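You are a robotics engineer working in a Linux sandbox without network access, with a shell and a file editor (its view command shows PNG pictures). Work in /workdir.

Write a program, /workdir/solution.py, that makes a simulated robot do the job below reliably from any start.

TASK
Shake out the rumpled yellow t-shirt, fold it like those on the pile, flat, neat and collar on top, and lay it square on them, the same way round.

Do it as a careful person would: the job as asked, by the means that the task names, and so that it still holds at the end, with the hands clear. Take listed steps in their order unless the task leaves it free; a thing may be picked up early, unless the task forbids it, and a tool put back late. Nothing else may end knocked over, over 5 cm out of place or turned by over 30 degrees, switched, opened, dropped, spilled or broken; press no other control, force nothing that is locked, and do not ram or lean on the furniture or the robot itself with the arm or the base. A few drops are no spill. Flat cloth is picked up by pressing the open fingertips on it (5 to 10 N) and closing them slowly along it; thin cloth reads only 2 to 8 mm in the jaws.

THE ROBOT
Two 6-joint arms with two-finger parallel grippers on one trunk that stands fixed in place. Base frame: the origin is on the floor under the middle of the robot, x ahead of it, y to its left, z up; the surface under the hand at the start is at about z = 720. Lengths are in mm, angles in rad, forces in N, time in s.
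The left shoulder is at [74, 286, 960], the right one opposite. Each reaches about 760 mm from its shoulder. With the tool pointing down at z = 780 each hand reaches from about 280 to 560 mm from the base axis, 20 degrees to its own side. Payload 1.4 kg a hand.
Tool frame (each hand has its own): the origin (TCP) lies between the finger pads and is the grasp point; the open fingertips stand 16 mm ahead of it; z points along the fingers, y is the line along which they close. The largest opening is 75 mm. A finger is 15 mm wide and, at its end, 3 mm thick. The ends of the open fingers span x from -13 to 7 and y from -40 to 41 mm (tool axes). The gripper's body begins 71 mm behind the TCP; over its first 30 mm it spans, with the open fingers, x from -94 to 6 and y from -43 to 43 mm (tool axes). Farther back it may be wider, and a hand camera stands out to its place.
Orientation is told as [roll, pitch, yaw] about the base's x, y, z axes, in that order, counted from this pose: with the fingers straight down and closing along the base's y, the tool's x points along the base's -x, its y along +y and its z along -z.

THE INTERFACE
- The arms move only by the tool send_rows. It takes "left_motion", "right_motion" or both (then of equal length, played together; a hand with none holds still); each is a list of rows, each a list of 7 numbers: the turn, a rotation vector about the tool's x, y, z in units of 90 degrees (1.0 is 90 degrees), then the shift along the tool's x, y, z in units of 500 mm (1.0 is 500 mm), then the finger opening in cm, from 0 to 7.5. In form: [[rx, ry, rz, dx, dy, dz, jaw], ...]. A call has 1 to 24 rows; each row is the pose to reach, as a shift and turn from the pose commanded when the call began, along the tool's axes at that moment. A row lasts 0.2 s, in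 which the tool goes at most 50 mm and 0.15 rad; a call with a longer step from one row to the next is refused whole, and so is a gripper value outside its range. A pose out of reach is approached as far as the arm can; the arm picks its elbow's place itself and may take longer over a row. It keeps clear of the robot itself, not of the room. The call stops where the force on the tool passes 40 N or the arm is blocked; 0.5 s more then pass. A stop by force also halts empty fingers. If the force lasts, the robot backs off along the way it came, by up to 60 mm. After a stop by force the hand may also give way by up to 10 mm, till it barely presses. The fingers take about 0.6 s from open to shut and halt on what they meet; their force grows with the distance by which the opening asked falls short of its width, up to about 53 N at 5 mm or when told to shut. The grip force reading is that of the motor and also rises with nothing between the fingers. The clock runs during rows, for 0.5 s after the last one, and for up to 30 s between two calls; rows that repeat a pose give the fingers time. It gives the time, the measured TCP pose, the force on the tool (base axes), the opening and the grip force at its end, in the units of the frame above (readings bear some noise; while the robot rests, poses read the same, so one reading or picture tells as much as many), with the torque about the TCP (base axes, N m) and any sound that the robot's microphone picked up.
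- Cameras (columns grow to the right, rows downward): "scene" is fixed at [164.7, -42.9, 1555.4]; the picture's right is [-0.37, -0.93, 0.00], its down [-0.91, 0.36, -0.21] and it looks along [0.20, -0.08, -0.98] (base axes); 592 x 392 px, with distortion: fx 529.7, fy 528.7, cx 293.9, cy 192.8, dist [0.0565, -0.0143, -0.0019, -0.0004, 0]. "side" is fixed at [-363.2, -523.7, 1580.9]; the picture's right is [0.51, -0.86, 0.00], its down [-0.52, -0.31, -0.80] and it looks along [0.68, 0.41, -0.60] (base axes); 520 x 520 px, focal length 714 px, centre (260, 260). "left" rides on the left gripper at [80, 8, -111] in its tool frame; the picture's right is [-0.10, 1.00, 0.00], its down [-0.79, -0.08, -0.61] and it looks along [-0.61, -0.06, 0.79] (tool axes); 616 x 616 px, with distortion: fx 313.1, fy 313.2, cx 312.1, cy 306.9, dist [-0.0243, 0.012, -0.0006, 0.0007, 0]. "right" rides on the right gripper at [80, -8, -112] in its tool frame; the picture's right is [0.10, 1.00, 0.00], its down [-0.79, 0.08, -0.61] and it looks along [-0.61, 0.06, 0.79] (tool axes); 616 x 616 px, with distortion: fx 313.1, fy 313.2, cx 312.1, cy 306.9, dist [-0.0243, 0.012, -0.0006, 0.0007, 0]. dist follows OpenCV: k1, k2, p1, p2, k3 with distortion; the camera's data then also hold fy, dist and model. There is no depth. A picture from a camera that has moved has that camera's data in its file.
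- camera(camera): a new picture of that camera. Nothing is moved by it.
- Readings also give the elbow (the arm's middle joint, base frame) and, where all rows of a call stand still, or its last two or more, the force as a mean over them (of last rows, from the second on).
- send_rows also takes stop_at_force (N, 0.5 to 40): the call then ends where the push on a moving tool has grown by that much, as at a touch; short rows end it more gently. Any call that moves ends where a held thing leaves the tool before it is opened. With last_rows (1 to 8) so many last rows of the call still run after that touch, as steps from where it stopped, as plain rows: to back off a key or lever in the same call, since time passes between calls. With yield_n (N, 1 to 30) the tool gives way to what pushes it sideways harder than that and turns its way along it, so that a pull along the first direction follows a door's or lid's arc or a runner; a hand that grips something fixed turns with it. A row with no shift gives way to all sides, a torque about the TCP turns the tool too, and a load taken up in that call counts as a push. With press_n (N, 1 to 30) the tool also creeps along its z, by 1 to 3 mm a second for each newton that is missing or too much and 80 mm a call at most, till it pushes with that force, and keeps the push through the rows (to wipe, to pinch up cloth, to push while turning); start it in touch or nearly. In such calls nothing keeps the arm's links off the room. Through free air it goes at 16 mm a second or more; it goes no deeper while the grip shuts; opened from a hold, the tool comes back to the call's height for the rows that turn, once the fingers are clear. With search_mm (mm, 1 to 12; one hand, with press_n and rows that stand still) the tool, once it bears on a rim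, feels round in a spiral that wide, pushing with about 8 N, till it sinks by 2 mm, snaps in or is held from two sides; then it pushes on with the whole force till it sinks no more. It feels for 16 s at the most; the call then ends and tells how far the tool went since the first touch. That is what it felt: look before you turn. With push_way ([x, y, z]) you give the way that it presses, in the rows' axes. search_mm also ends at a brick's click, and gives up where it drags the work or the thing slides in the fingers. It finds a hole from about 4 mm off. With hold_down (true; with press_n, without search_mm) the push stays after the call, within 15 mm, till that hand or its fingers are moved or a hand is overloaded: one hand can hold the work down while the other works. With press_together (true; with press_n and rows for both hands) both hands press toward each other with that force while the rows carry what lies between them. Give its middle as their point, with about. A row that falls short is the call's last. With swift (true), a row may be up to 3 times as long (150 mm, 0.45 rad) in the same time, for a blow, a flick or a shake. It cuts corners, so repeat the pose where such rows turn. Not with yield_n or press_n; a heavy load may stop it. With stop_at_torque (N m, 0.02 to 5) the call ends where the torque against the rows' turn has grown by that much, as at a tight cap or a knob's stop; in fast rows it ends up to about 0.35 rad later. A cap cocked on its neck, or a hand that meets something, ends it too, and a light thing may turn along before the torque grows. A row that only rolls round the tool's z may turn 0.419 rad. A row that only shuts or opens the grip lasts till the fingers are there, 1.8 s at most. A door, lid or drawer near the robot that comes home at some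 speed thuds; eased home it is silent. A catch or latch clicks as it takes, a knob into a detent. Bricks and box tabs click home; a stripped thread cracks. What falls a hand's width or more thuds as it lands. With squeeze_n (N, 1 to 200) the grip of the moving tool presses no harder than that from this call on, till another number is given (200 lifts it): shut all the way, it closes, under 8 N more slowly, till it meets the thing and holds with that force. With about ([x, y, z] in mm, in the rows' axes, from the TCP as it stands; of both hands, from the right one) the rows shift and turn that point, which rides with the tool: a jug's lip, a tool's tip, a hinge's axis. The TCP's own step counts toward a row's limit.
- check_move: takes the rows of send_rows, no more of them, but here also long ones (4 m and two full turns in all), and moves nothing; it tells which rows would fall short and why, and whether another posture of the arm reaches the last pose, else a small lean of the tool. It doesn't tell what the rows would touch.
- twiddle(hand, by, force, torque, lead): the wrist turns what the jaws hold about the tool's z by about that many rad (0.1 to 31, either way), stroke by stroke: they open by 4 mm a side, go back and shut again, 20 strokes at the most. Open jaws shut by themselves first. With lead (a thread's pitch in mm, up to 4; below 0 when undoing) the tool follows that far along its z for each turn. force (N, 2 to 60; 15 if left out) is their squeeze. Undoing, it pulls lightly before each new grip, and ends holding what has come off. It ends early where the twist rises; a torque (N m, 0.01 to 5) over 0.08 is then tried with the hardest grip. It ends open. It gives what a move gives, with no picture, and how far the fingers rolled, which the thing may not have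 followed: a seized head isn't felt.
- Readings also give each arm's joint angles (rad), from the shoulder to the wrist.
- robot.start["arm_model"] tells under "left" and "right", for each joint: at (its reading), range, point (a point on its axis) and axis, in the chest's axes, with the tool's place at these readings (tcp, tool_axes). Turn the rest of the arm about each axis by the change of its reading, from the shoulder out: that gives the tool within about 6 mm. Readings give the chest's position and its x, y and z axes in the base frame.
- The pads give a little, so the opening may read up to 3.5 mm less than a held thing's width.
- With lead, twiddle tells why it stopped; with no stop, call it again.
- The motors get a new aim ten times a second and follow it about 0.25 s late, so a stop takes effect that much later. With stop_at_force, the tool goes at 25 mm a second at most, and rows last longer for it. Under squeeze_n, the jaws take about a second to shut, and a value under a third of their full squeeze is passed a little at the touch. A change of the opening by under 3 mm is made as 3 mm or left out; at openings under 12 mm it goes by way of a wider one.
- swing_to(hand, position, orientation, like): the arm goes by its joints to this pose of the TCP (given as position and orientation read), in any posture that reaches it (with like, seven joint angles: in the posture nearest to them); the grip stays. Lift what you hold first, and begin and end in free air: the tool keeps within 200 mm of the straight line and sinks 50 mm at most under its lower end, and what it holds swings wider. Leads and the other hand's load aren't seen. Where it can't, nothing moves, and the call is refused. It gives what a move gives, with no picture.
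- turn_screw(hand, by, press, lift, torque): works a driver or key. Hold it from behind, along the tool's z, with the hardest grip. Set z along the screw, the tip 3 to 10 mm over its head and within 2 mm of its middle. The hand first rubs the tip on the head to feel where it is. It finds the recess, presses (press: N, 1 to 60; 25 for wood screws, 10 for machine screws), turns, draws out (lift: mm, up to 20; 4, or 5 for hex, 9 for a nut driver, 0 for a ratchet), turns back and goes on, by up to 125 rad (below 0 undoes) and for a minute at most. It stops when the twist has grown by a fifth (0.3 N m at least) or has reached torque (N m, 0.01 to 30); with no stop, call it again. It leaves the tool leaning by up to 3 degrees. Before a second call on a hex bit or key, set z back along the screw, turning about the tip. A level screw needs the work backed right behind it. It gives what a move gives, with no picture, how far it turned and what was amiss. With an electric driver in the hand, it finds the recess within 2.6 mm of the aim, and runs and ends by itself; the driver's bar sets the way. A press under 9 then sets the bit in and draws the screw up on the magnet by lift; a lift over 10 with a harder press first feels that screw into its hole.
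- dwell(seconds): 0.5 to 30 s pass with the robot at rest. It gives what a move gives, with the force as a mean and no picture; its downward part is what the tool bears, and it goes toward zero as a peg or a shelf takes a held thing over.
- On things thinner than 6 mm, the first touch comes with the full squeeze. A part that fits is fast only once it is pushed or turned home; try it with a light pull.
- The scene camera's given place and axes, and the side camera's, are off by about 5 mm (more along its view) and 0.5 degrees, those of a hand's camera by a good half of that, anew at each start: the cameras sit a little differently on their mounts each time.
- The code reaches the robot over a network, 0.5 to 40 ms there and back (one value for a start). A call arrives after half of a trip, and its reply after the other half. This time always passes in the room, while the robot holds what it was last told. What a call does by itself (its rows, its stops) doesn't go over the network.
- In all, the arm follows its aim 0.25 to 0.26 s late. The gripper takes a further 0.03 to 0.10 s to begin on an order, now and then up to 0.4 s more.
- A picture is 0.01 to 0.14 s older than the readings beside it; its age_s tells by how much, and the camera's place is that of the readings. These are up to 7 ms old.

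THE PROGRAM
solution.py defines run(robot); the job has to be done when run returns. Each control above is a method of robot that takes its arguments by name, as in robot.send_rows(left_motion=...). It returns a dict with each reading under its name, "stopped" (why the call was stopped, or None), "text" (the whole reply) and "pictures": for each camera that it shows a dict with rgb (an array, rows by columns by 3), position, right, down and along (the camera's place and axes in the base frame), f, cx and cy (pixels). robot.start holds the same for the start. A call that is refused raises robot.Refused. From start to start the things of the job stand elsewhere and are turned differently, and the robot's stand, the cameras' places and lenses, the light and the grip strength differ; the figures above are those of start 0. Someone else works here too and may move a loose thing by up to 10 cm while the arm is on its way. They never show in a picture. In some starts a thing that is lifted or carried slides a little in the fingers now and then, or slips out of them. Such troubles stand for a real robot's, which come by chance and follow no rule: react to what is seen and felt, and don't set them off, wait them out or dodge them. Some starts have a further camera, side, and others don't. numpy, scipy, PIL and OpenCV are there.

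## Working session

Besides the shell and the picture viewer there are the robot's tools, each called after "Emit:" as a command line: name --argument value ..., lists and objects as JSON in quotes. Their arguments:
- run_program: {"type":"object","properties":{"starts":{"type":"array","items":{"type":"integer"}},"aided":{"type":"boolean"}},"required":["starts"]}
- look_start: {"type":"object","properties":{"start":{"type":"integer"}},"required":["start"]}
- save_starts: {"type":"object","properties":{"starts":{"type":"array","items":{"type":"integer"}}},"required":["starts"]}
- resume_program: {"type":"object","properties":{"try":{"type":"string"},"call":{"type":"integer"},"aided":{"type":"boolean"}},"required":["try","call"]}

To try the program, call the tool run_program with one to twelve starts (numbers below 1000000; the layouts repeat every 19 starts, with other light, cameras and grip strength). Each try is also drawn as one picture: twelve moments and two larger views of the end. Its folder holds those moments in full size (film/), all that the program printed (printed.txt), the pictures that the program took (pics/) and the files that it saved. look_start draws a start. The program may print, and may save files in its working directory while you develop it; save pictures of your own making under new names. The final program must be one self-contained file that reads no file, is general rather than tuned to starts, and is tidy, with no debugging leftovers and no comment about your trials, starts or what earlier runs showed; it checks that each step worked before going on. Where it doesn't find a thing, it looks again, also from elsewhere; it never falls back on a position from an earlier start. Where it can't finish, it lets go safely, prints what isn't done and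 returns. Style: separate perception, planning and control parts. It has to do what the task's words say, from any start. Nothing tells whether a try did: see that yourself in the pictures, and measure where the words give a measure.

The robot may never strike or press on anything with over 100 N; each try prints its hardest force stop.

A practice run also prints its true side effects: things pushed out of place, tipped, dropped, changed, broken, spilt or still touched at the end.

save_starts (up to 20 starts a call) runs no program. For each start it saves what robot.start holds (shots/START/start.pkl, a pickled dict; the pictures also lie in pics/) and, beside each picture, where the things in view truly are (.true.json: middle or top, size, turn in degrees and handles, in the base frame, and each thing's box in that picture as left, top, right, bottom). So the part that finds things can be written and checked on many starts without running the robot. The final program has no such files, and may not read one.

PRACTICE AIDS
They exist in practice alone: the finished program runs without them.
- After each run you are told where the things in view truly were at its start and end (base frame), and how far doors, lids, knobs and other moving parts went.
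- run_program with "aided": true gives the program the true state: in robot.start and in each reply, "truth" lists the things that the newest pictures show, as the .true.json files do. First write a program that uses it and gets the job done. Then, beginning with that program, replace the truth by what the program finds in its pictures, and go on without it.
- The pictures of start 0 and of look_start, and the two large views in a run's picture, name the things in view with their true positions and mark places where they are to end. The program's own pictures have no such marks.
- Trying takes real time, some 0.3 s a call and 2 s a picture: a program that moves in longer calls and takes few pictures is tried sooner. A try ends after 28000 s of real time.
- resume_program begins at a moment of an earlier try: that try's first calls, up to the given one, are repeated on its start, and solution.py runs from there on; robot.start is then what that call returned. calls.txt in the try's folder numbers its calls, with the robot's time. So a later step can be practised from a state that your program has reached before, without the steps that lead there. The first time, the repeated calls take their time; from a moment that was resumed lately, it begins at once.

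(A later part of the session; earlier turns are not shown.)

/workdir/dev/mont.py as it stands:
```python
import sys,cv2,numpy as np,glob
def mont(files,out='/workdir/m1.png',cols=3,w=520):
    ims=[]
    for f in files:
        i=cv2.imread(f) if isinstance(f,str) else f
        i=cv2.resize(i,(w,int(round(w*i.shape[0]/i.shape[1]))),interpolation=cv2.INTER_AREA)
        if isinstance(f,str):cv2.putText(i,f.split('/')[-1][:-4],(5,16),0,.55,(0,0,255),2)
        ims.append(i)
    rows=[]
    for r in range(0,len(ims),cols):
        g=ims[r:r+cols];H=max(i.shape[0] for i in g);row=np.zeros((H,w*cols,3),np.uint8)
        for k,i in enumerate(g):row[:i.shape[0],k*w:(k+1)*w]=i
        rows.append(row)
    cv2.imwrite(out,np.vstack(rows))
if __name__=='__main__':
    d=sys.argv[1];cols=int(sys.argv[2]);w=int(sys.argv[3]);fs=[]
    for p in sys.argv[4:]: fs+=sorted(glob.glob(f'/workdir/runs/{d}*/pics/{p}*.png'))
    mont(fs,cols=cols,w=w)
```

View /workdir/m1.png

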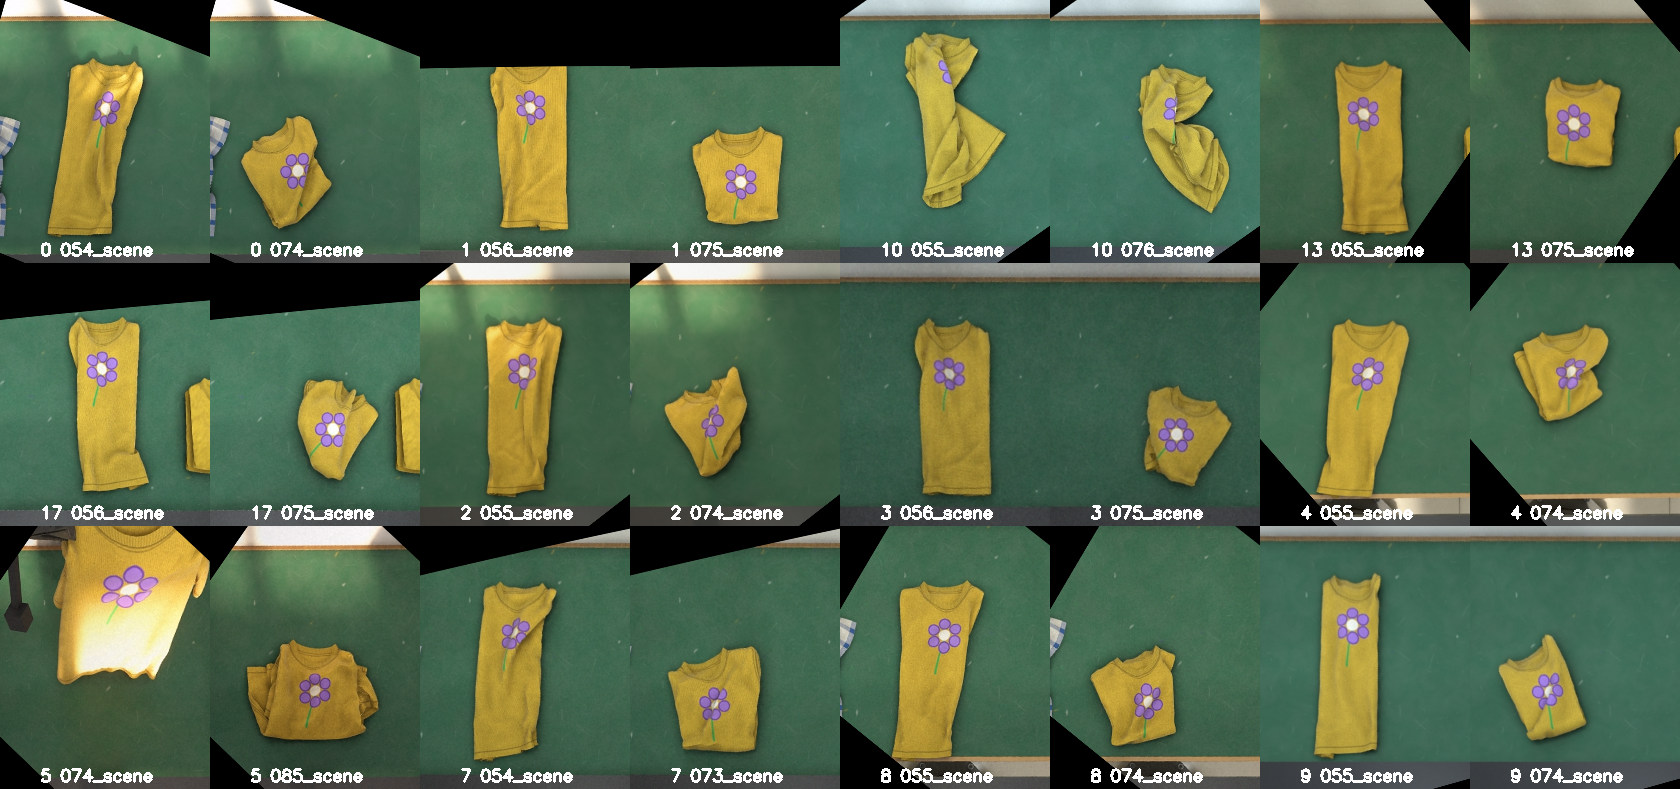

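```bash
cd /workdir; ls; ls runs | tail -30; cat dev/lib3.py
```

```text
dev
m1.png
m2.png
pics
runs
shots
solution.py
start0
007_start2
007_start3
007_start4
007_start5
007_start9
008_start9
009_start9
010_start9
011_start0
011_start9
012_start0
012_start1
012_start17
012_start2
012_start3
012_start4
012_start5
012_start9
013_start0
013_start1
013_start10
013_start13
013_start17
013_start2
013_start3
013_start4
013_start5
013_start7
013_start8
013_start9
import numpy as np, cv2, time, builtins
from scipy.spatial.transform import Rotation as Rot
_log=open('log.txt','w')
def print(*a): builtins.print(*a,file=_log);_log.flush()
T0=time.time()
R0=np.diag([-1.,1,-1]);HANDS=('left','right');SIGN={'left':1,'right':-1};ZT=720;OTHER={'left':'right','right':'left'}
def hand_of(s): return 'left' if s>0 else 'right'
def unit(v): return np.asarray(v,float)/np.linalg.norm(v)
def heading(a): return np.array([np.cos(np.radians(a)),np.sin(np.radians(a))])
def from_rpy(o): return Rot.from_euler('xyz',o).as_matrix()@R0
def attitude(yaw,lean):
    lean=np.radians(np.asarray(lean,float));rv=np.stack([-lean[...,1],lean[...,0],0*lean[...,0]],-1)
    return Rot.from_rotvec(rv).as_matrix()@Rot.from_euler('z',yaw,degrees=True).as_matrix()@R0
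def yaw_lean(R):
    up=-R[:,2];n=np.hypot(*up[:2]);lean=np.degrees(np.arctan2(n,up[2]))*up[:2]/max(n,1e-9)
    Z=attitude(0,lean)@R0;Z=Z.T@R@R0
    return np.degrees(np.arctan2(Z[1,0],Z[0,0])),lean
def arm_check(h,tip,R):
    """spare (>0 ok), roll"""
    X,Z=R[...,:,0],R[...,:,2];W=tip-182.3*Z-44*X-[60,SIGN[h]*300,960]
    r=np.hypot(W[...,0],W[...,1]);er=W*[1,1,0]/r[...,None]
    zr=(Z*er).sum(-1);a=np.arctan2(zr,Z[...,2])%(2*np.pi)
    wr=r-20-74*np.sin(a);wz=W[...,2]-74*np.cos(a);d=np.hypot(wr,wz)
    el=np.arccos(np.clip((d*d-264**2-252.2**2)/(2*264*252.2),-1,1))
    sh=np.arctan2(wr,wz)-np.arctan2(252.2*np.sin(el),264+252.2*np.cos(el))
    j4=a-sh-el-.24
    a5=er*np.cos(a)[...,None]-np.sin(a)[...,None]*[0,0,1]
    roll=np.arctan2((np.cross(a5,X)*Z).sum(-1),(a5*X).sum(-1))
    sp=np.minimum.reduce([506-d,(1.47-np.abs(j4))*200,(2.75-el)*200,(sh+1.45)*200,(1.95-sh)*200,(np.hypot(zr,Z[...,2])-.2)*200])
    return sp,roll
HULL=np.array([[100,0,-112],[100,0,-150],[-94,43,-87],[-94,-43,-87],[6,43,-87],[6,-43,-87],[-90,0,-200],[0,0,-200]],float)
def room(tip,R):
    P=tip+np.einsum('...ij,kj->...ki',R,HULL)
    return np.minimum(P[...,2]-ZT-18,np.maximum(P[...,0]-165,P[...,2]-885)).min(-1)
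_g=np.stack(np.meshgrid(np.arange(-90,91,2.),np.arange(-90,91,2.)),-1).reshape(-1,2);GRID=_g[np.argsort(np.hypot(*_g.T))]
def settle(h,tip,yaw,lean=(0,0),level=False):
    lean=np.array(lean,float)
    R=attitude(yaw,lean)
    if min(arm_check(h,tip,R)[0],room(tip,R))<0:
        if level:
            t=np.arange(-90,91,1.);C=lean+t[np.argsort(np.abs(t))][:,None]*heading(yaw)
        else: C=lean+GRID
        C=C[np.hypot(*C.T)<85];Rs=attitude(yaw,C);sp=np.minimum(arm_check(h,tip,Rs)[0],room(tip,Rs))
        lean=C[np.argmax(sp>=0) if (sp>=0).any() else np.argmax(sp)]
    return lean
def tool(h,tip,yaw,lean):
    R=attitude(yaw,lean)
    for _ in range(3):
        roll=arm_check(h,tip,R)[1];R=R@Rot.from_euler('z',np.clip(roll,-1.97,1.97)-roll).as_matrix()
    return tip-16*R[:,2],R
class Rig:
    def __init__(s,robot):
        s.r=robot;s.last=robot.start;s.cmd={};s.jaw={};s.n=0
        for h in HANDS:
            s.cmd[h]=s.pose(h);s.jaw[h]=s.last[h+'_grip_width']
            if s.jaw[h]<14:s.jaw[h]=0
    def pose(s,h): return np.array(s.last[h+'_position'],float),from_rpy(s.last[h+'_orientation'])
    def tip(s,h): p,R=s.cmd[h];return p+16*R[:,2]
    def mtip(s,h): p,R=s.pose(h);return p+16*R[:,2]
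    def yaw(s,h): return yaw_lean(s.cmd[h][1])[0]
    def lean(s,h): return yaw_lean(s.cmd[h][1])[1]
    def say(s,tag,hs=HANDS):
        l=s.last;o=f"[{s.n}] t={l['time']:.1f} {tag}"
        for h in hs:
            p,R=s.pose(h);c,Rc=s.cmd[h]
            o+=f" |{h[0]} {s.mtip(h).round(0)} y{s.yaw(h):.0f} l{s.lean(h).round()} d{(p-c).round(0)} F{np.round(l[h+'_wrist_force'])} w{l[h+'_grip_width']} {l[h+'_finger_force']}"
        o=o.replace('. ',' ').replace('.]',']')
        print(' '.join(o.split()).replace('[ ','['))
    def rows(s,h,path):
        p0,Q=s.cmd[h]
        return [[float(x) for x in np.r_[Rot.from_matrix(Q.T@R).as_rotvec()/(np.pi/2),Q.T@(p-p0)/500,j/10]] for p,R,j in path]
    def play(s,paths,**k):
        if not k.get('swift'):
            out={h:[] for h in paths};prev={h:s.cmd[h] for h in paths}
            for i in range(len(next(iter(paths.values())))):
                m=int(np.ceil(max(1e-3,*[max(np.linalg.norm(paths[h][i][0]-prev[h][0])/49.5,Rot.from_matrix(paths[h][i][1]@prev[h][1].T).magnitude()/.148) for h in paths])))
                for h in paths:
                    a,b=prev[h],paths[h][i];rv=Rot.from_matrix(b[1]@a[1].T).as_rotvec()
                    out[h]+=[(a[0]+(b[0]-a[0])*j/m,Rot.from_rotvec(rv*j/m).as_matrix()@a[1],b[2]) for j in range(1,m+1)];prev[h]=b
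            paths=out
        n=len(next(iter(paths.values())))
        for i in range(0,n,24):
            s.last=s.r.send_rows(**{h+'_motion':s.rows(h,p[i:i+24]) for h,p in paths.items()},**k);s.n+=1
            for h,p in paths.items():
                e=p[i:i+24][-1];s.cmd[h]=(e[0],e[1]);s.jaw[h]=e[2]
            ex=[l for l in s.last['text'].split('\n') if not l.startswith(('left_','right_','chest','time','left joints','right joints','stops so far'))]
            if ex: print('   !',s.n,' '.join(ex).replace('hand out of reach, approached as far as the arm can','').replace('the arm would meet','')[:200])
            if s.last.get('stopped') or 'short' in s.last['text']:
                for h in paths:s.cmd[h]=s.pose(h)
                return False
        return True
    def plan(s,way,step=40,hold=0,turn=.14,level=False):
        """way: {hand:[(tip,yaw[,lean]),...]}"""
        out={h:[] for h in way};cur={h:(s.tip(h),s.yaw(h),s.lean(h)) for h in way}
        for i in range(len(next(iter(way.values())))):
            nx={};n=1
            for h in way:
                w=way[h][i];tip=np.array(w[0],float);yaw=cur[h][1] if w[1] is None else w[1]
                nx[h]=(tip,yaw,settle(h,tip,yaw,w[2] if len(w)>2 else (0,0),level))
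                a,b=tool(h,*cur[h]),tool(h,*nx[h])
                n=max(n,np.linalg.norm(a[0]-b[0])/step,np.radians(np.hypot(yaw-cur[h][1],np.linalg.norm(nx[h][2]-cur[h][2])))/turn)
            n=int(np.ceil(n))
            for t in np.arange(1,n+1)/n:
                for h in way:
                    tip,yaw,lean=[a+t*(b-a) for a,b in zip(cur[h],nx[h])]
                    out[h].append((*tool(h,tip,yaw,settle(h,tip,yaw,lean) if t<1 else lean),s.jaw[h]))
            cur=nx
        for h in way: out[h]+=[out[h][-1]]*hold
        return out
    def go(s,way,step=40,hold=0,turn=.14,jaw=None,level=False,**k):
        if jaw is not None:
            for h in way:s.jaw[h]=jaw
        return s.play(s.plan(way,step,hold,turn,level),**k)
    def grip(s,hs,jaw,**k): return s.play({h:[(*s.cmd[h],jaw)] for h in hs},**k)
    def look(s,c):
        r=s.r.camera(camera=c);s.n+=1
        p=r['pictures'][c];s.truth=r.get('truth')
        return p
    def press(s,h,force=6,rows=4):
        p,R=s.cmd[h]
        for k in range(3):
            s.play({h:[(p,R,s.jaw[h])]*rows},press_n=force,push_way=[float(x) for x in R.T@[0,0,-1]])
            if s.last[h+'_wrist_force'][2]>force*.4:break
    def rise(s,hs,dz=35):
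        s.play({h:[(s.cmd[h][0]+[0,0,dz*k/3],s.cmd[h][1],s.jaw[h]) for k in (1,2,3)] for h in hs})
        for h in hs:
            e=s.pose(h)[0][2]-s.cmd[h][0][2]+2;s.cmd[h]=(s.cmd[h][0]+[0,0,e],s.cmd[h][1])
def pinch(g,spec,opening=36,force=6,top=ZT+4,pics=False,rise=35):
    """spec {h:(xy,yaw,lean)}"""
    lean={h:settle(h,np.r_[xy,top],yaw,l,True) for h,(xy,yaw,l) in spec.items()}
    g.go({h:[(np.r_[xy,top+45],yaw,lean[h])] for h,(xy,yaw,l) in spec.items()},jaw=opening,step=48)
    g.go({h:[(np.r_[xy,top],yaw,lean[h])] for h,(xy,yaw,l) in spec.items()},step=25,level=True)
    for h in spec:
        g.press(h,force);g.say('press',[h])
        if pics:g.look(h)
        g.grip([h],0);g.say('shut',[h])
    g.rise(list(spec),rise)
    if pics:
        for h in spec:g.look(h)
def park(g,hs=HANDS):
    g.go({h:[(g.tip(h)*[1,1,0]+[0,0,max(g.tip(h)[2],830)],None,g.lean(h)),([250,SIGN[h]*560,900],SIGN[h]*45)] for h in hs},step=48,turn=.145)
def shirt(truth): return [t for t in truth if t['name']=='yellow t-shirt'][0]
def piles(truth): return sorted((x for x in truth if x['name'].startswith('folded')),key=lambda x:-x['centre'][2])
def frame(t):
    c=np.array(t['own_corners'])[:,:2];o=(c[0]+c[1])/2;u=np.array(t['neck'][:2])-o;u/=np.linalg.norm(u)
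    v=np.array([-u[1],u[0]])
    return lambda a,b:o+a*u+b*v
def tell(g,tag,side=False):
    g.pic=g.look('scene');t=shirt(g.truth);print('TRUTH',g.n,tag,str([v for k,v in t.items() if k in('centre','top_z','own_corners','neck')]).replace('.0','').replace(', ',','),'real',round(time.time()-T0))
    if side and 'side' in g.r.start['pictures']:g.look('side')
    return t
LAY={422:0,421:1,428:2,434:3,456:4,435:5,396:6,403:7,466:8,437:9,401:10,554:11,384:12,415:13,394:14,397:15,546:16,460:17,302:18}
```

```bash
cd /workdir; cat dev/u3.py dev/cam0.py dev/e8.py; echo ------; cat dev/e9.py; cat dev/v.py
```

```text
def blob(c,near,z):
    im=top(c,z=z,x=(130,830),y=(-600,450),grid=False);hsv=cv2.cvtColor(im,cv2.COLOR_BGR2HSV)
    m=((hsv[...,0]>15)&(hsv[...,0]<36)&(hsv[...,1]>90)&(hsv[...,2]>60)).astype(np.uint8)
    n,l=cv2.connectedComponents(cv2.morphologyEx(m,cv2.MORPH_OPEN,np.ones((5,5))))
    r,q=np.nonzero(l);i=np.argmin(np.hypot(830-r-near[0],450-q-near[1]));r,q=np.nonzero(l==l[r[i],q[i]])
    return np.c_[830-r,450-q]
def frame2(p,uv,q,uvq):
    a=np.arctan2(*(np.array(q)-p)[::-1])-np.arctan2(*(np.array(uvq)-uv)[::-1]);u=np.array([np.cos(a),np.sin(a)]);v=np.array([-u[1],u[0]])
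    o=(np.array(p)-uv[0]*u-uv[1]*v+np.array(q)-uvq[0]*u-uvq[1]*v)/2
    return lambda a,b:o+a*u+b*v
import numpy as np,cv2
def project(c,P):
    d=np.asarray(P,float)-c['position'];z=d@c['along'];z=np.where(z>1,z,np.nan);x=d@c['right']/z;y=d@c['down']/z
    k=c.get('dist',np.zeros(5));r=x*x+y*y;s=1+k[0]*r+k[1]*r*r+k[4]*r**3
    s=np.where(r<2.2,s,np.nan)
    u=x*s+2*k[2]*x*y+k[3]*(r+2*x*x);v=y*s+k[2]*(r+2*y*y)+2*k[3]*x*y
    return np.stack([u*c['f']+c['cx'],v*c.get('fy',c['f'])+c['cy']],-1)
def top(c,z=722,x=(100,860),y=(-700,750),mm=1.,grid=True):
    X,Y=np.meshgrid(np.arange(x[1],x[0],-mm),np.arange(y[1],y[0],-mm),indexing='ij')
    uv=np.nan_to_num(project(c,np.stack([X,Y,X*0+z],-1)),nan=-10).astype(np.float32)
    im=cv2.remap(np.ascontiguousarray(c['rgb'][...,::-1]),uv[...,0],uv[...,1],cv2.INTER_LINEAR)
    if grid:
        for a in range(int(np.ceil(x[0]/100)*100),x[1],100):
            r=int((x[1]-a)/mm);cv2.putText(im,str(a),(0,r),0,.4,(0,0,255),1)
            for b in range(int(np.ceil(y[0]/100)*100),y[1],100):
                k=int((y[1]-b)/mm);cv2.drawMarker(im,(k,r),(0,0,255),0,7);cv2.putText(im,str(b),(k-10,12),0,.4,(0,0,255),1)
    return im

def blob(c,near,z):
    im=top(c,z=z,x=(130,830),y=(-600,450),grid=False);hsv=cv2.cvtColor(im,cv2.COLOR_BGR2HSV)
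    m=((hsv[...,0]>15)&(hsv[...,0]<36)&(hsv[...,1]>90)&(hsv[...,2]>60)).astype(np.uint8)
    n,l=cv2.connectedComponents(cv2.morphologyEx(m,cv2.MORPH_OPEN,np.ones((5,5))))
    r,q=np.nonzero(l);i=np.argmin(np.hypot(830-r-near[0],450-q-near[1]));r,q=np.nonzero(l==l[r[i],q[i]])
    return np.c_[830-r,450-q]
def frame2(p,uv,q,uvq):
    a=np.arctan2(*(np.array(q)-p)[::-1])-np.arctan2(*(np.array(uvq)-uv)[::-1]);u=np.array([np.cos(a),np.sin(a)]);v=np.array([-u[1],u[0]])
    o=(np.array(p)-uv[0]*u-uv[1]*v+np.array(q)-uvq[0]*u-uvq[1]*v)/2
    return lambda a,b:o+a*u+b*v
def lid(g,F,s,op,uh,path,force=10):
    far,near=hand_of(s),hand_of(-s);v=(F(0,1)-F(0,0))*s;yaw=np.degrees(np.arctan2(*(F(1,0)-F(0,0))[::-1]))
    pinch(g,{near:(F(uh,s*92),yaw,(0,-s*(25 if abs(F(uh,s*92)[1])>110 and 0 else 0))),far:(F(400,s*92),yaw,(0,0))},op,force,rise=30)
    g.say('up')
    p={h:g.tip(h)[:2] for h in HANDS};l={h:g.lean(h) for h in HANDS}
    def way(pp): return {h:[(np.r_[p[h]+a*v,ZT+z],yaw,l[h]+v*k) for a,z,k in pp] for h in HANDS}
    g.go(way(path[0]),step=35,hold=1);g.say('top');tell(g,'top',1)
    g.go(way(path[1]),step=30);g.say('laid')
    g.grip(HANDS,30)
    g.go({h:[(g.tip(h)+np.r_[v*14,10],None,g.lean(h)),(g.tip(h)+np.r_[v*18,70],None,g.lean(h))] for h in HANDS},step=25)
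    park(g)
def run(robot):
    g=Rig(robot);t=shirt(robot.start['truth']);F=frame(t);cy=t['centre'][1];L=LAY[int(t['centre'][0])]
    op,vin,zl,k={0:(50,150,160,0),1:(50,150,160,12),2:(40,150,165,12),3:(50,190,160,12),4:(60,150,155,12),5:(50,110,165,12),9:(44,170,160,12),17:(50,130,160,12)}[L]
    s=1 if cy<0 else -1;uh=max(45,255-F(0,0)[0]);e=-op/2+6
    drag=np.clip(abs(cy)+30,50,120)
    lid(g,F,s,op,uh,([(-30,100,0),(-110,195,0),(-150,200,0)],[(-130,170,0),(drag-30,35,k),(drag,18,k)]))
    t=tell(g,'A',1);c=np.array(t['own_corners'])[:,:2]
    F=frame2(c[1] if s>0 else c[0],(0,-s*166.5),t['neck'][:2],(436,0));uh=max(45,255-F(0,0)[0])
    lid(g,F,-s,op,uh,([(-25,80,0),(-80,140,0),(-vin,zl,0)],[(-60,60,k),(-5,18,k)]))
    t=tell(g,'B',1);P=blob(g.pic,t['centre'],728);nk=np.array(t['neck'][:2])
    (cx,cy),(w,l),a=cv2.minAreaRect(P.astype(np.float32));print('rect',np.round([cx,cy,w,l,a]))
    a=(a+45)%90-45;u=heading(a);v=heading(a+90);c=nk-214*u;c=c+v*((np.array([cx,cy])-c)@v)
    pinch(g,{h:(c+SIGN[h]*65*v,a-SIGN[h]*90,SIGN[h]*28*v) for h in HANDS},55,10,top=ZT+8,pics=True);g.say('up')
    def way(pp): return {h:[(np.r_[c[0]+a,c[1]+SIGN[h]*66,ZT+z],-SIGN[h]*90,(0,SIGN[h]*28)) for a,z in pp] for h in HANDS}
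    g.go(way([(0,130),(30,235),(90,235)]),step=30,hold=2);g.say('hang');tell(g,'hang',1)
    for h in HANDS:g.look(h)
    g.go(way([(70,190),(-130,45),(-160,28)]),step=25);g.say('laid')
    g.grip(HANDS,30)
    g.go({h:[(g.tip(h)+[-14,0,10],None,g.lean(h)),(g.tip(h)+[-16,SIGN[h]*20,90],None,g.lean(h))] for h in HANDS},step=25)
    park(g);tell(g,'end',1)
------
def lid(g,F,s,op,path,vs=92,first=False,force=10):
    far,near=hand_of(s),hand_of(-s);uh=max(45,252-F(0,s*92)[0]);vh=92+(92-vs)*(200-uh)/200*0
    def axes(F): return (F(0,1)-F(0,0))*s,np.degrees(np.arctan2(*(F(1,0)-F(0,0))[::-1]))
    v,yaw=axes(F)
    pinch(g,{near:(F(uh,s*vh),yaw,(0,0))},op,force,rise=25)
    p=g.tip(near);back=max(0,F(400,s*92)[0]-612) if first else 0;away=np.array([0,-s*30.])
    g.go({near:[([p[0]-back,p[1],ZT+16],yaw,away)]},step=30)
    if back>5:
        t=tell(g,'drag');F=frame2(g.mtip(near)[:2],(uh,s*vh),t['neck'][:2],(436,0));v,yaw=axes(F)
    pinch(g,{far:(F(400,s*vs),yaw,(0,0))},op,force,rise=25)
    g.say('up')
    p={h:g.tip(h)[:2] for h in HANDS};l={far:g.lean(far),near:away};q=dict(p);y2=yaw;v2=v
    if first:
        D=np.linalg.norm(p[far]-p[near]);y2=0;v2=np.array([0,s*1.])
        yf=s*max(s*(p[far][1]+p[near][1])/2+10,85)
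        q={near:np.array([205+uh,yf]),far:np.array([205+uh+D,yf])}
    def way(pp): return {h:[(np.r_[p[h]+(q[h]-p[h])*f+a*v2,ZT+z],yaw+(y2-yaw)*f,l[h]) for a,z,f in pp] for h in HANDS}
    g.go(way(path[0]),step=40,hold=1);g.say('top')
    g.go(way(path[1]),step=30);g.say('laid')
    for h in (far,near):
        g.go({h:[(g.tip(h)+np.r_[v2*4,-3],None,(g.lean(h)[0],s*12))]})
        g.grip([h],30)
        g.go({h:[(g.tip(h)+np.r_[v2*14,10],None,g.lean(h)),(g.tip(h)+np.r_[v2*18,70],None,g.lean(h)),([330,SIGN[h]*420,880],SIGN[h]*20)]},step=48)
def run(robot):
    g=Rig(robot);t=shirt(robot.start['truth']);F=frame(t);cy=t['centre'][1];L=LAY[int(t['centre'][0])]
    V=dict(d=65,lean=28,op=70,force=14,path='hang',vs=92,dd=0,dl=0)
    V.update({0:{},1:dict(d=48,lean=36),2:dict(d=82,op=60),3:dict(path='min'),4:dict(path='lid'),5:dict(path='z'),9:dict(vs=75),10:dict(path='min',vs=78),13:dict(path='lid',d=50,lean=35),7:dict(dd=6),8:dict(dd=-9),17:dict(dl=14)}[L]);print(V)
    s=1 if cy<0 else -1
    g.go({h:[([330,SIGN[h]*420,900],SIGN[h]*20)] for h in HANDS},step=48)
    lid(g,F,s,50,([(-30,100,0),(-120,210,.3),(-190,250,1),(-150,255,1),(-190,250,1),(-150,255,1),(-190,245,1)],[(-165,175,1),(-35,40,1),(-4,20,1)]),V['vs'],True)
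    t=tell(g,'A');c=np.array(t['own_corners'])[:,:2]
    F=frame2(c[1] if s>0 else c[0],(0,-s*166.5),t['neck'][:2],(436,0))
    lid(g,F,-s,50,([(-25,80,0),(-80,140,0),(-130,163,0)],[(-60,60,0),(-9,20,0)]),V['vs'])
    t=tell(g,'B',1);P=blob(g.pic,t['centre'],728);nk=np.array(t['neck'][:2])
    (cx,cy),(w,l),a=cv2.minAreaRect(P.astype(np.float32));print('rect',np.round([cx,cy,w,l,a]))
    a=(a+45)%90-45;u=heading(a);v=heading(a+90);c=nk-214*u;d=V['d'];ln=V['lean']
    if V['path']=='z':
        c=nk-38*u;d=88
        pinch(g,{h:(c+SIGN[h]*d*v,a,(0,0)) for h in HANDS},50,12,top=ZT+8,pics=True);g.say('up')
        def way(pp): return {h:[(np.r_[x,c[1]+SIGN[h]*(d-4),ZT+z],0,(0,SIGN[h]*10)) for x,z in pp] for h in HANDS}
        g.go(way([(540,150),(450,330),(480,415)]),hold=2);g.say('hang');tell(g,'hang',1)
        for h in HANDS:g.look(h)
        g.go(way([(480,385),(270,190)]),step=30);tell(g,'half',1)
        g.go(way([(290,180),(380,140),(455,35)]),step=30);g.say('laid')
    else:
        pinch(g,{h:(c+SIGN[h]*d*v,a-SIGN[h]*90,SIGN[h]*ln*v) for h in HANDS},V['op'],V['force'],top=ZT+8);g.say('up')
        def way(pp): return {h:[(np.r_[c[0]+a,c[1]+SIGN[h]*(d+V['dd']),ZT+z],-SIGN[h]*90,(0,SIGN[h]*(ln+V['dl']))) for a,z in pp] for h in HANDS}
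        up,down={'hang':([(0,130),(30,225),(90,225)],[(70,180),(-125,45),(-155,28)]),
                 'min':([(0,100),(30,165),(70,170)],[(0,150),(-125,45),(-155,28)]),
                 'lid':([(20,80),(70,140),(140,172),(190,175)],[(120,150),(40,70),(-5,28)])}[V['path']]
        g.go(way(up),step=30,hold=1);g.say('hang');tell(g,'hang',1)
        g.look('left')
        g.go(way(down),step=25);g.say('laid')
    g.grip(HANDS,30)
    g.go({h:[(g.tip(h)+[-22,0,0],None,g.lean(h)),(g.tip(h)+[-26,SIGN[h]*20,90],None,g.lean(h)),([330,SIGN[h]*420,880],SIGN[h]*20)] for h in HANDS},step=45)
    tell(g,'end',1)
import sys,glob
from cam import *
from mont import mont
# v.py run cols w [idx patterns]: scene pictures are rectified
import os;Y=eval(os.environ.get("Y","(-600,350)"))
run=sys.argv[1];cols=int(sys.argv[2]);w=int(sys.argv[3]);ims=[]
for r in sorted(glob.glob(f'/workdir/runs/{run}')):
  fs=sorted(glob.glob(r+'/pics/*.png'))
  sel=[]
  for p in sys.argv[4:] or ['']:
    if ':' in p:
        k,i=p.split(':');l=[f for f in fs if k in f.split('/')[-1]]
        try: sel+=[l[int(j)] for j in i.split(',')]
        except IndexError: pass
    else: sel+=[f for f in fs if p in f.split('/')[-1]]
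  for f in sel:
    if 'scene' in f:
        im=top(load(f),y=Y,x=(130,780),mm=(Y[1]-Y[0])/w,grid=w>300)
    else: im=cv2.imread(f)
    cv2.putText(im,r.split('start')[-1]+' '+f.split('/')[-1][:-4],(40,im.shape[0]-8),0,.55*im.shape[1]/w,(255,255,255),2)
    ims.append(im)
mont(ims,cols=cols,w=w)
```

```bash
cd /workdir/dev; Y="(-330,330)" python3 v.py '013_*' 6 320 scene:-4,-3; ls ../runs/013_start0/pics; head -50 ../runs/013_start0/log.txt | cut -c1-220
```

```text
000_left.json
000_left.png
000_right.json
000_right.png
000_scene.json
000_scene.png
000_side.json
000_side.png
028_scene.json
028_scene.png
054_scene.json
054_scene.png
055_side.json
055_side.png
067_scene.json
067_scene.png
068_side.json
068_side.png
069_left.json
069_left.png
074_scene.json
074_scene.png
075_side.json
075_side.png
{'d': 65, 'lean': 28, 'op': 70, 'force': 14, 'path': 'hang', 'vs': 92, 'dd': 0, 'dl': 0}
[4] t=7.2 press |r [254 27 724] y-3 l[7 -0] d[2 1 -0] F[-1 -2 8] w50.0 0.1
[5] t=9.4 shut |r [253 30 724] y-3 l[7 -0] d[1 4 0] F[0 0 7] w4.6 52.8
[11] t=18.4 press |l [605 5 727] y-3 l[-31 1] d[10 -5 3] F[0 -1 6] w50.0 0.2
[12] t=19.7 shut |l [607 6 726] y-3 l[-31 1] d[13 -4 2] F[1 -1 5] w2.9 52.7
[13] t=20.9 up |l [602 9 727] y-3 l[-31 1] d[7 -2 -2] F[1 -0 1] w2.9 53.0 |r [252 24 733] y-3 l[8 -30] d[0 -2 -3] F[1 -0 -0] w4.6 53.1
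[14] t=25.1 top |l [603 -104 959] y0 l[-53 19] d[-2 1 -6] F[-3 2 -1] w2.9 52.9 |r [265 -106 964] y0 l[-0 -30] d[2 -1 -1] F[-0 -0 -1] w4.6 52.9
[15] t=28.1 laid |l [604 78 731] y-0 l[-31 1] d[-1 -3 -9] F[4 -2 -1] w2.9 52.9 |r [262 78 740] y-0 l[2 -30] d[-0 -3 0] F[-2 -0 -0] w4.4 52.8
TRUTH 22 A [[428,-9,727],753,[[207,78,722],[237,-53,722],[513,-193,721],[535,-39,721]],[623,0,722]] real 438
[25] t=44.2 press |l [261 3 723] y-13 l[2 -0] d[2 -1 -1] F[-0 0 6] w50.0 0.0
[26] t=46.3 shut |l [261 1 723] y-13 l[2 -0] d[1 -3 -1] F[1 0 8] w3.6 53.1
[32] t=55.0 press |r [617 -70 722] y-13 l[-27 6] d[11 6 -2] F[-2 -1 6] w50.4 0.0
[33] t=56.3 shut |r [623 -65 723] y-13 l[-27 6] d[16 11 -2] F[-1 -0 5] w3.4 52.7
[34] t=57.5 up |l [260 5 733] y-13 l[2 30] d[1 1 -3] F[1 -1 -1] w3.4 53.1 |r [613 -70 724] y-13 l[-27 6] d[7 6 -2] F[1 0 1] w3.1 53.2
[35] t=59.8 top |l [288 133 878] y-13 l[-0 30] d[-1 2 -5] F[-0 -0 -1] w3.4 52.4 |r [634 49 877] y-13 l[-51 -4] d[-1 -1 -5] F[3 3 -0] w3.1 53.4
[36] t=61.9 laid |l [261 16 739] y-13 l[2 30] d[-0 3 -1] F[0 1 1] w3.4 52.9 |r [609 -64 738] y-13 l[-29 6] d[2 3 -2] F[4 1 -1] w3.1 53.0
TRUTH 43 B [[440,31,730],757,[[206,126,722],[252,99,722],[594,14,721],[527,-38,721]],[622,-16,723]] real 863
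rect [410.  23. 180. 452.  82.]
[47] t=79.2 press |l [426 77 725] y-98 l[4 28] d[6 -2 -3] F[-1 1 8] w70.1 0.2
[48] t=84.7 shut |l [431 70 725] y-98 l[4 28] d[11 -8 -3] F[-0 0 7] w6.3 27.0
[49] t=86.1 press |r [402 -50 722] y82 l[-4 -28] d[1 -0 -6] F[-2 -4 9] w70.3 0.3
[50] t=87.6 shut |r [403 -46 721] y82 l[-4 -28] d[2 4 -7] F[-2 -2 8] w0.0 37.2
[51] t=88.8 up |l [421 76 742] y-98 l[4 28] d[2 -3 -2] F[-1 -0 -1] w6.3 26.1 |r [400 -49 739] y82 l[-4 -28] d[-0 1 -2] F[-0 1 -0] w0.0 37.2
[52] t=91.5 hang |l [499 81 945] y-90 l[-0 28] d[-2 1 -0] F[-3 0 -1] w6.3 26.5 |r [498 -50 945] y90 l[-2 -28] d[-2 0 -0] F[-2 -0 -1] w0.0 37.1
TRUTH 53 hang [[499,69,835],970,[[473,141,765],[479,96,722],[496,108,739],[502,49,797]],[512,83,741]] real 1187
[56] t=95.0 laid |l [258 79 748] y-90 l[-0 28] d[3 -1 -0] F[2 -0 -1] w6.3 26.0 |r [254 -51 746] y90 l[-0 -28] d[-1 -1 -2] F[1 -1 1] w0.0 36.9
TRUTH 59 end [[354,71,739],768,[[395,161,734],[415,102,721],[433,126,721],[396,60,747]],[453,106,726]] real 1296
```

View /workdir/m1.png

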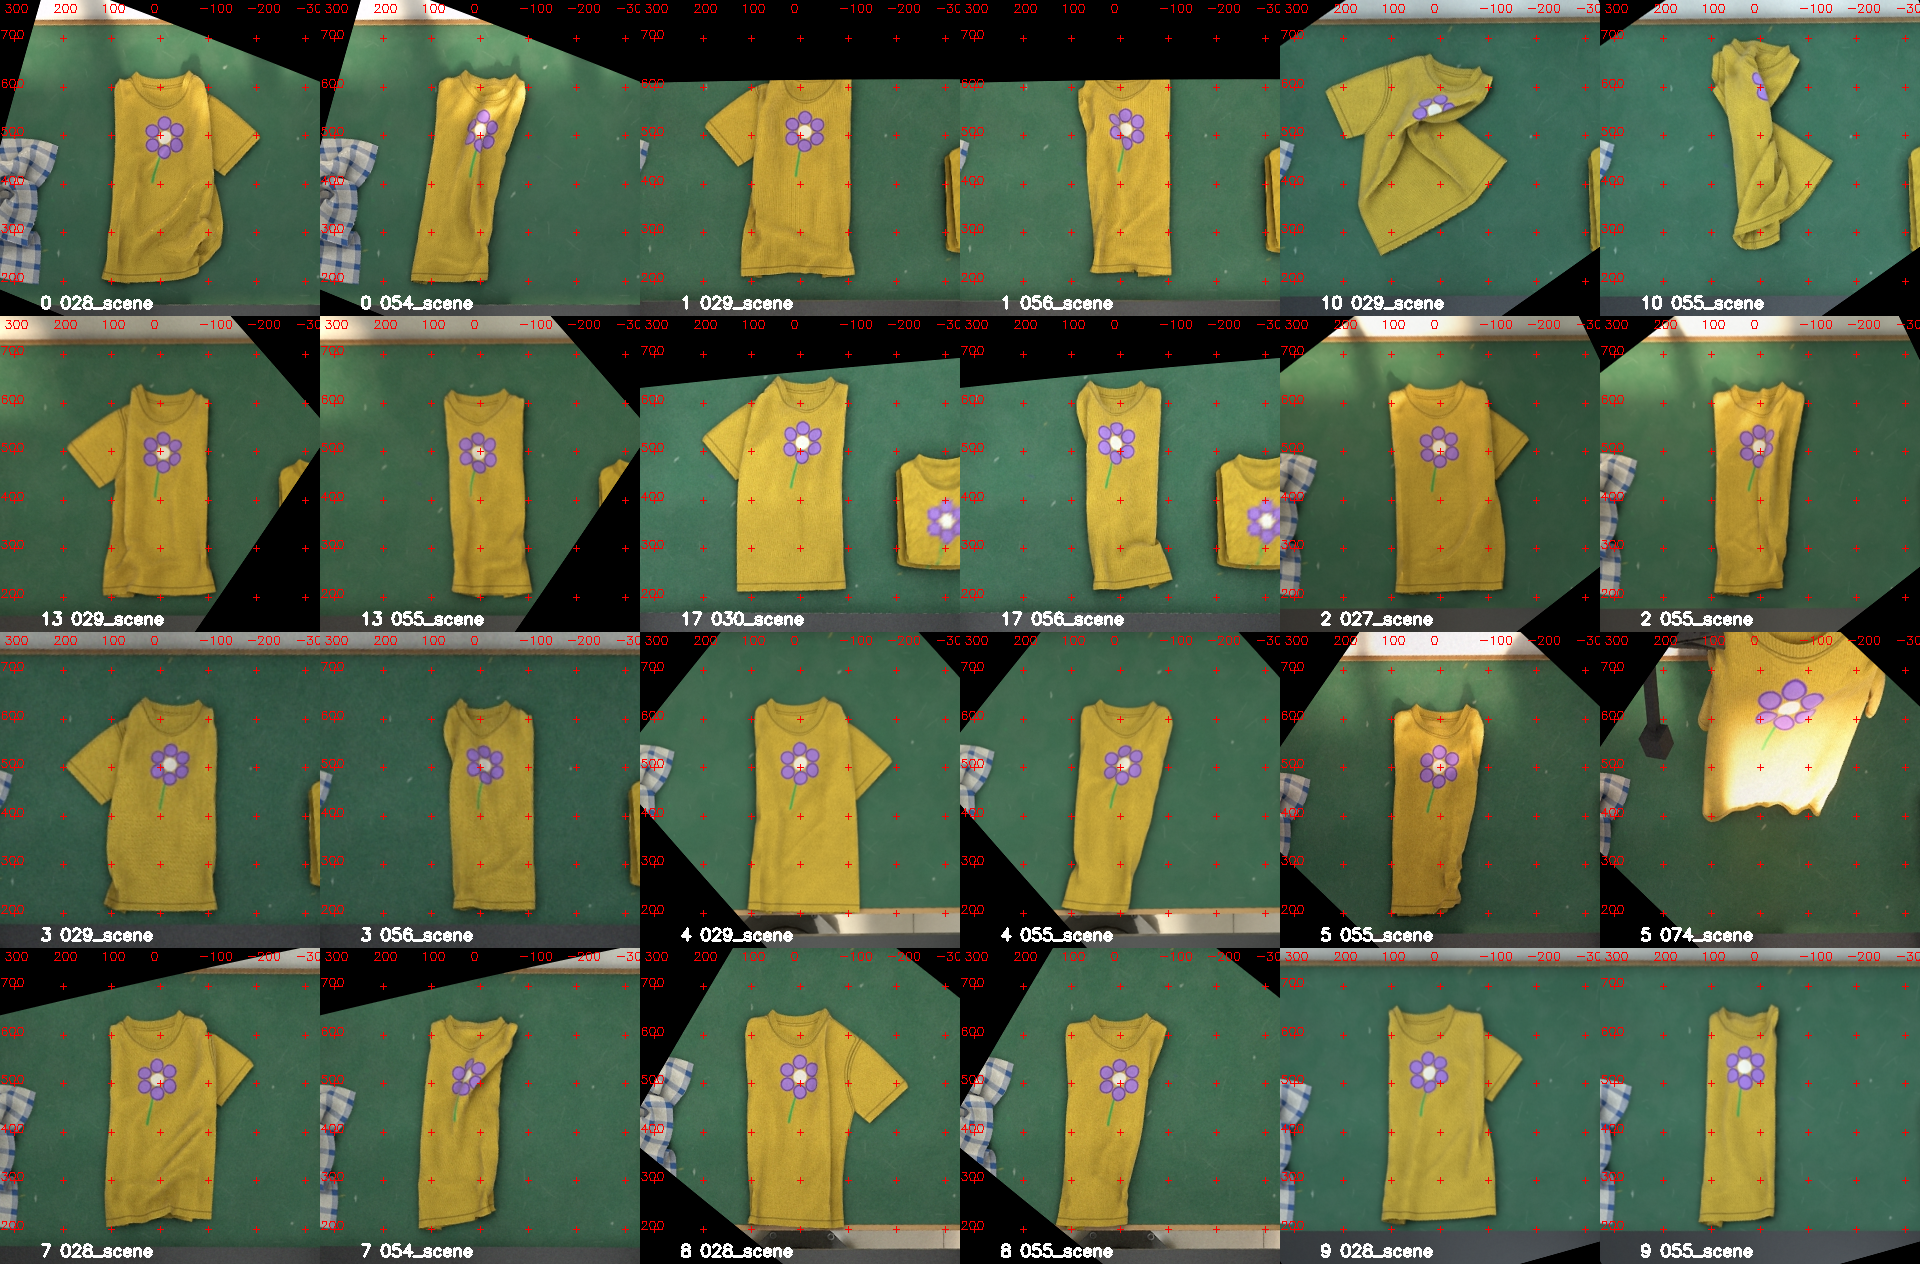

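```bash
cd /workdir/dev; ls ../runs/012_start5/pics | grep png | tr '\n' ' '; Y="(-330,330)" python3 v.py '012_start5' 4 480 scene:-4,-3,-1 side:-3,-2,-1 left:-1 right:-1
```

```text
000_left.png 000_right.png 000_scene.png 000_side.png 016_scene.png 017_side.png 023_scene.png 024_side.png 035_scene.png 036_side.png 042_scene.png 043_side.png 048_left.png 051_right.png 055_left.png 056_right.png 058_scene.png 059_side.png 060_left.png 061_right.png 067_scene.png 068_side.png 
```

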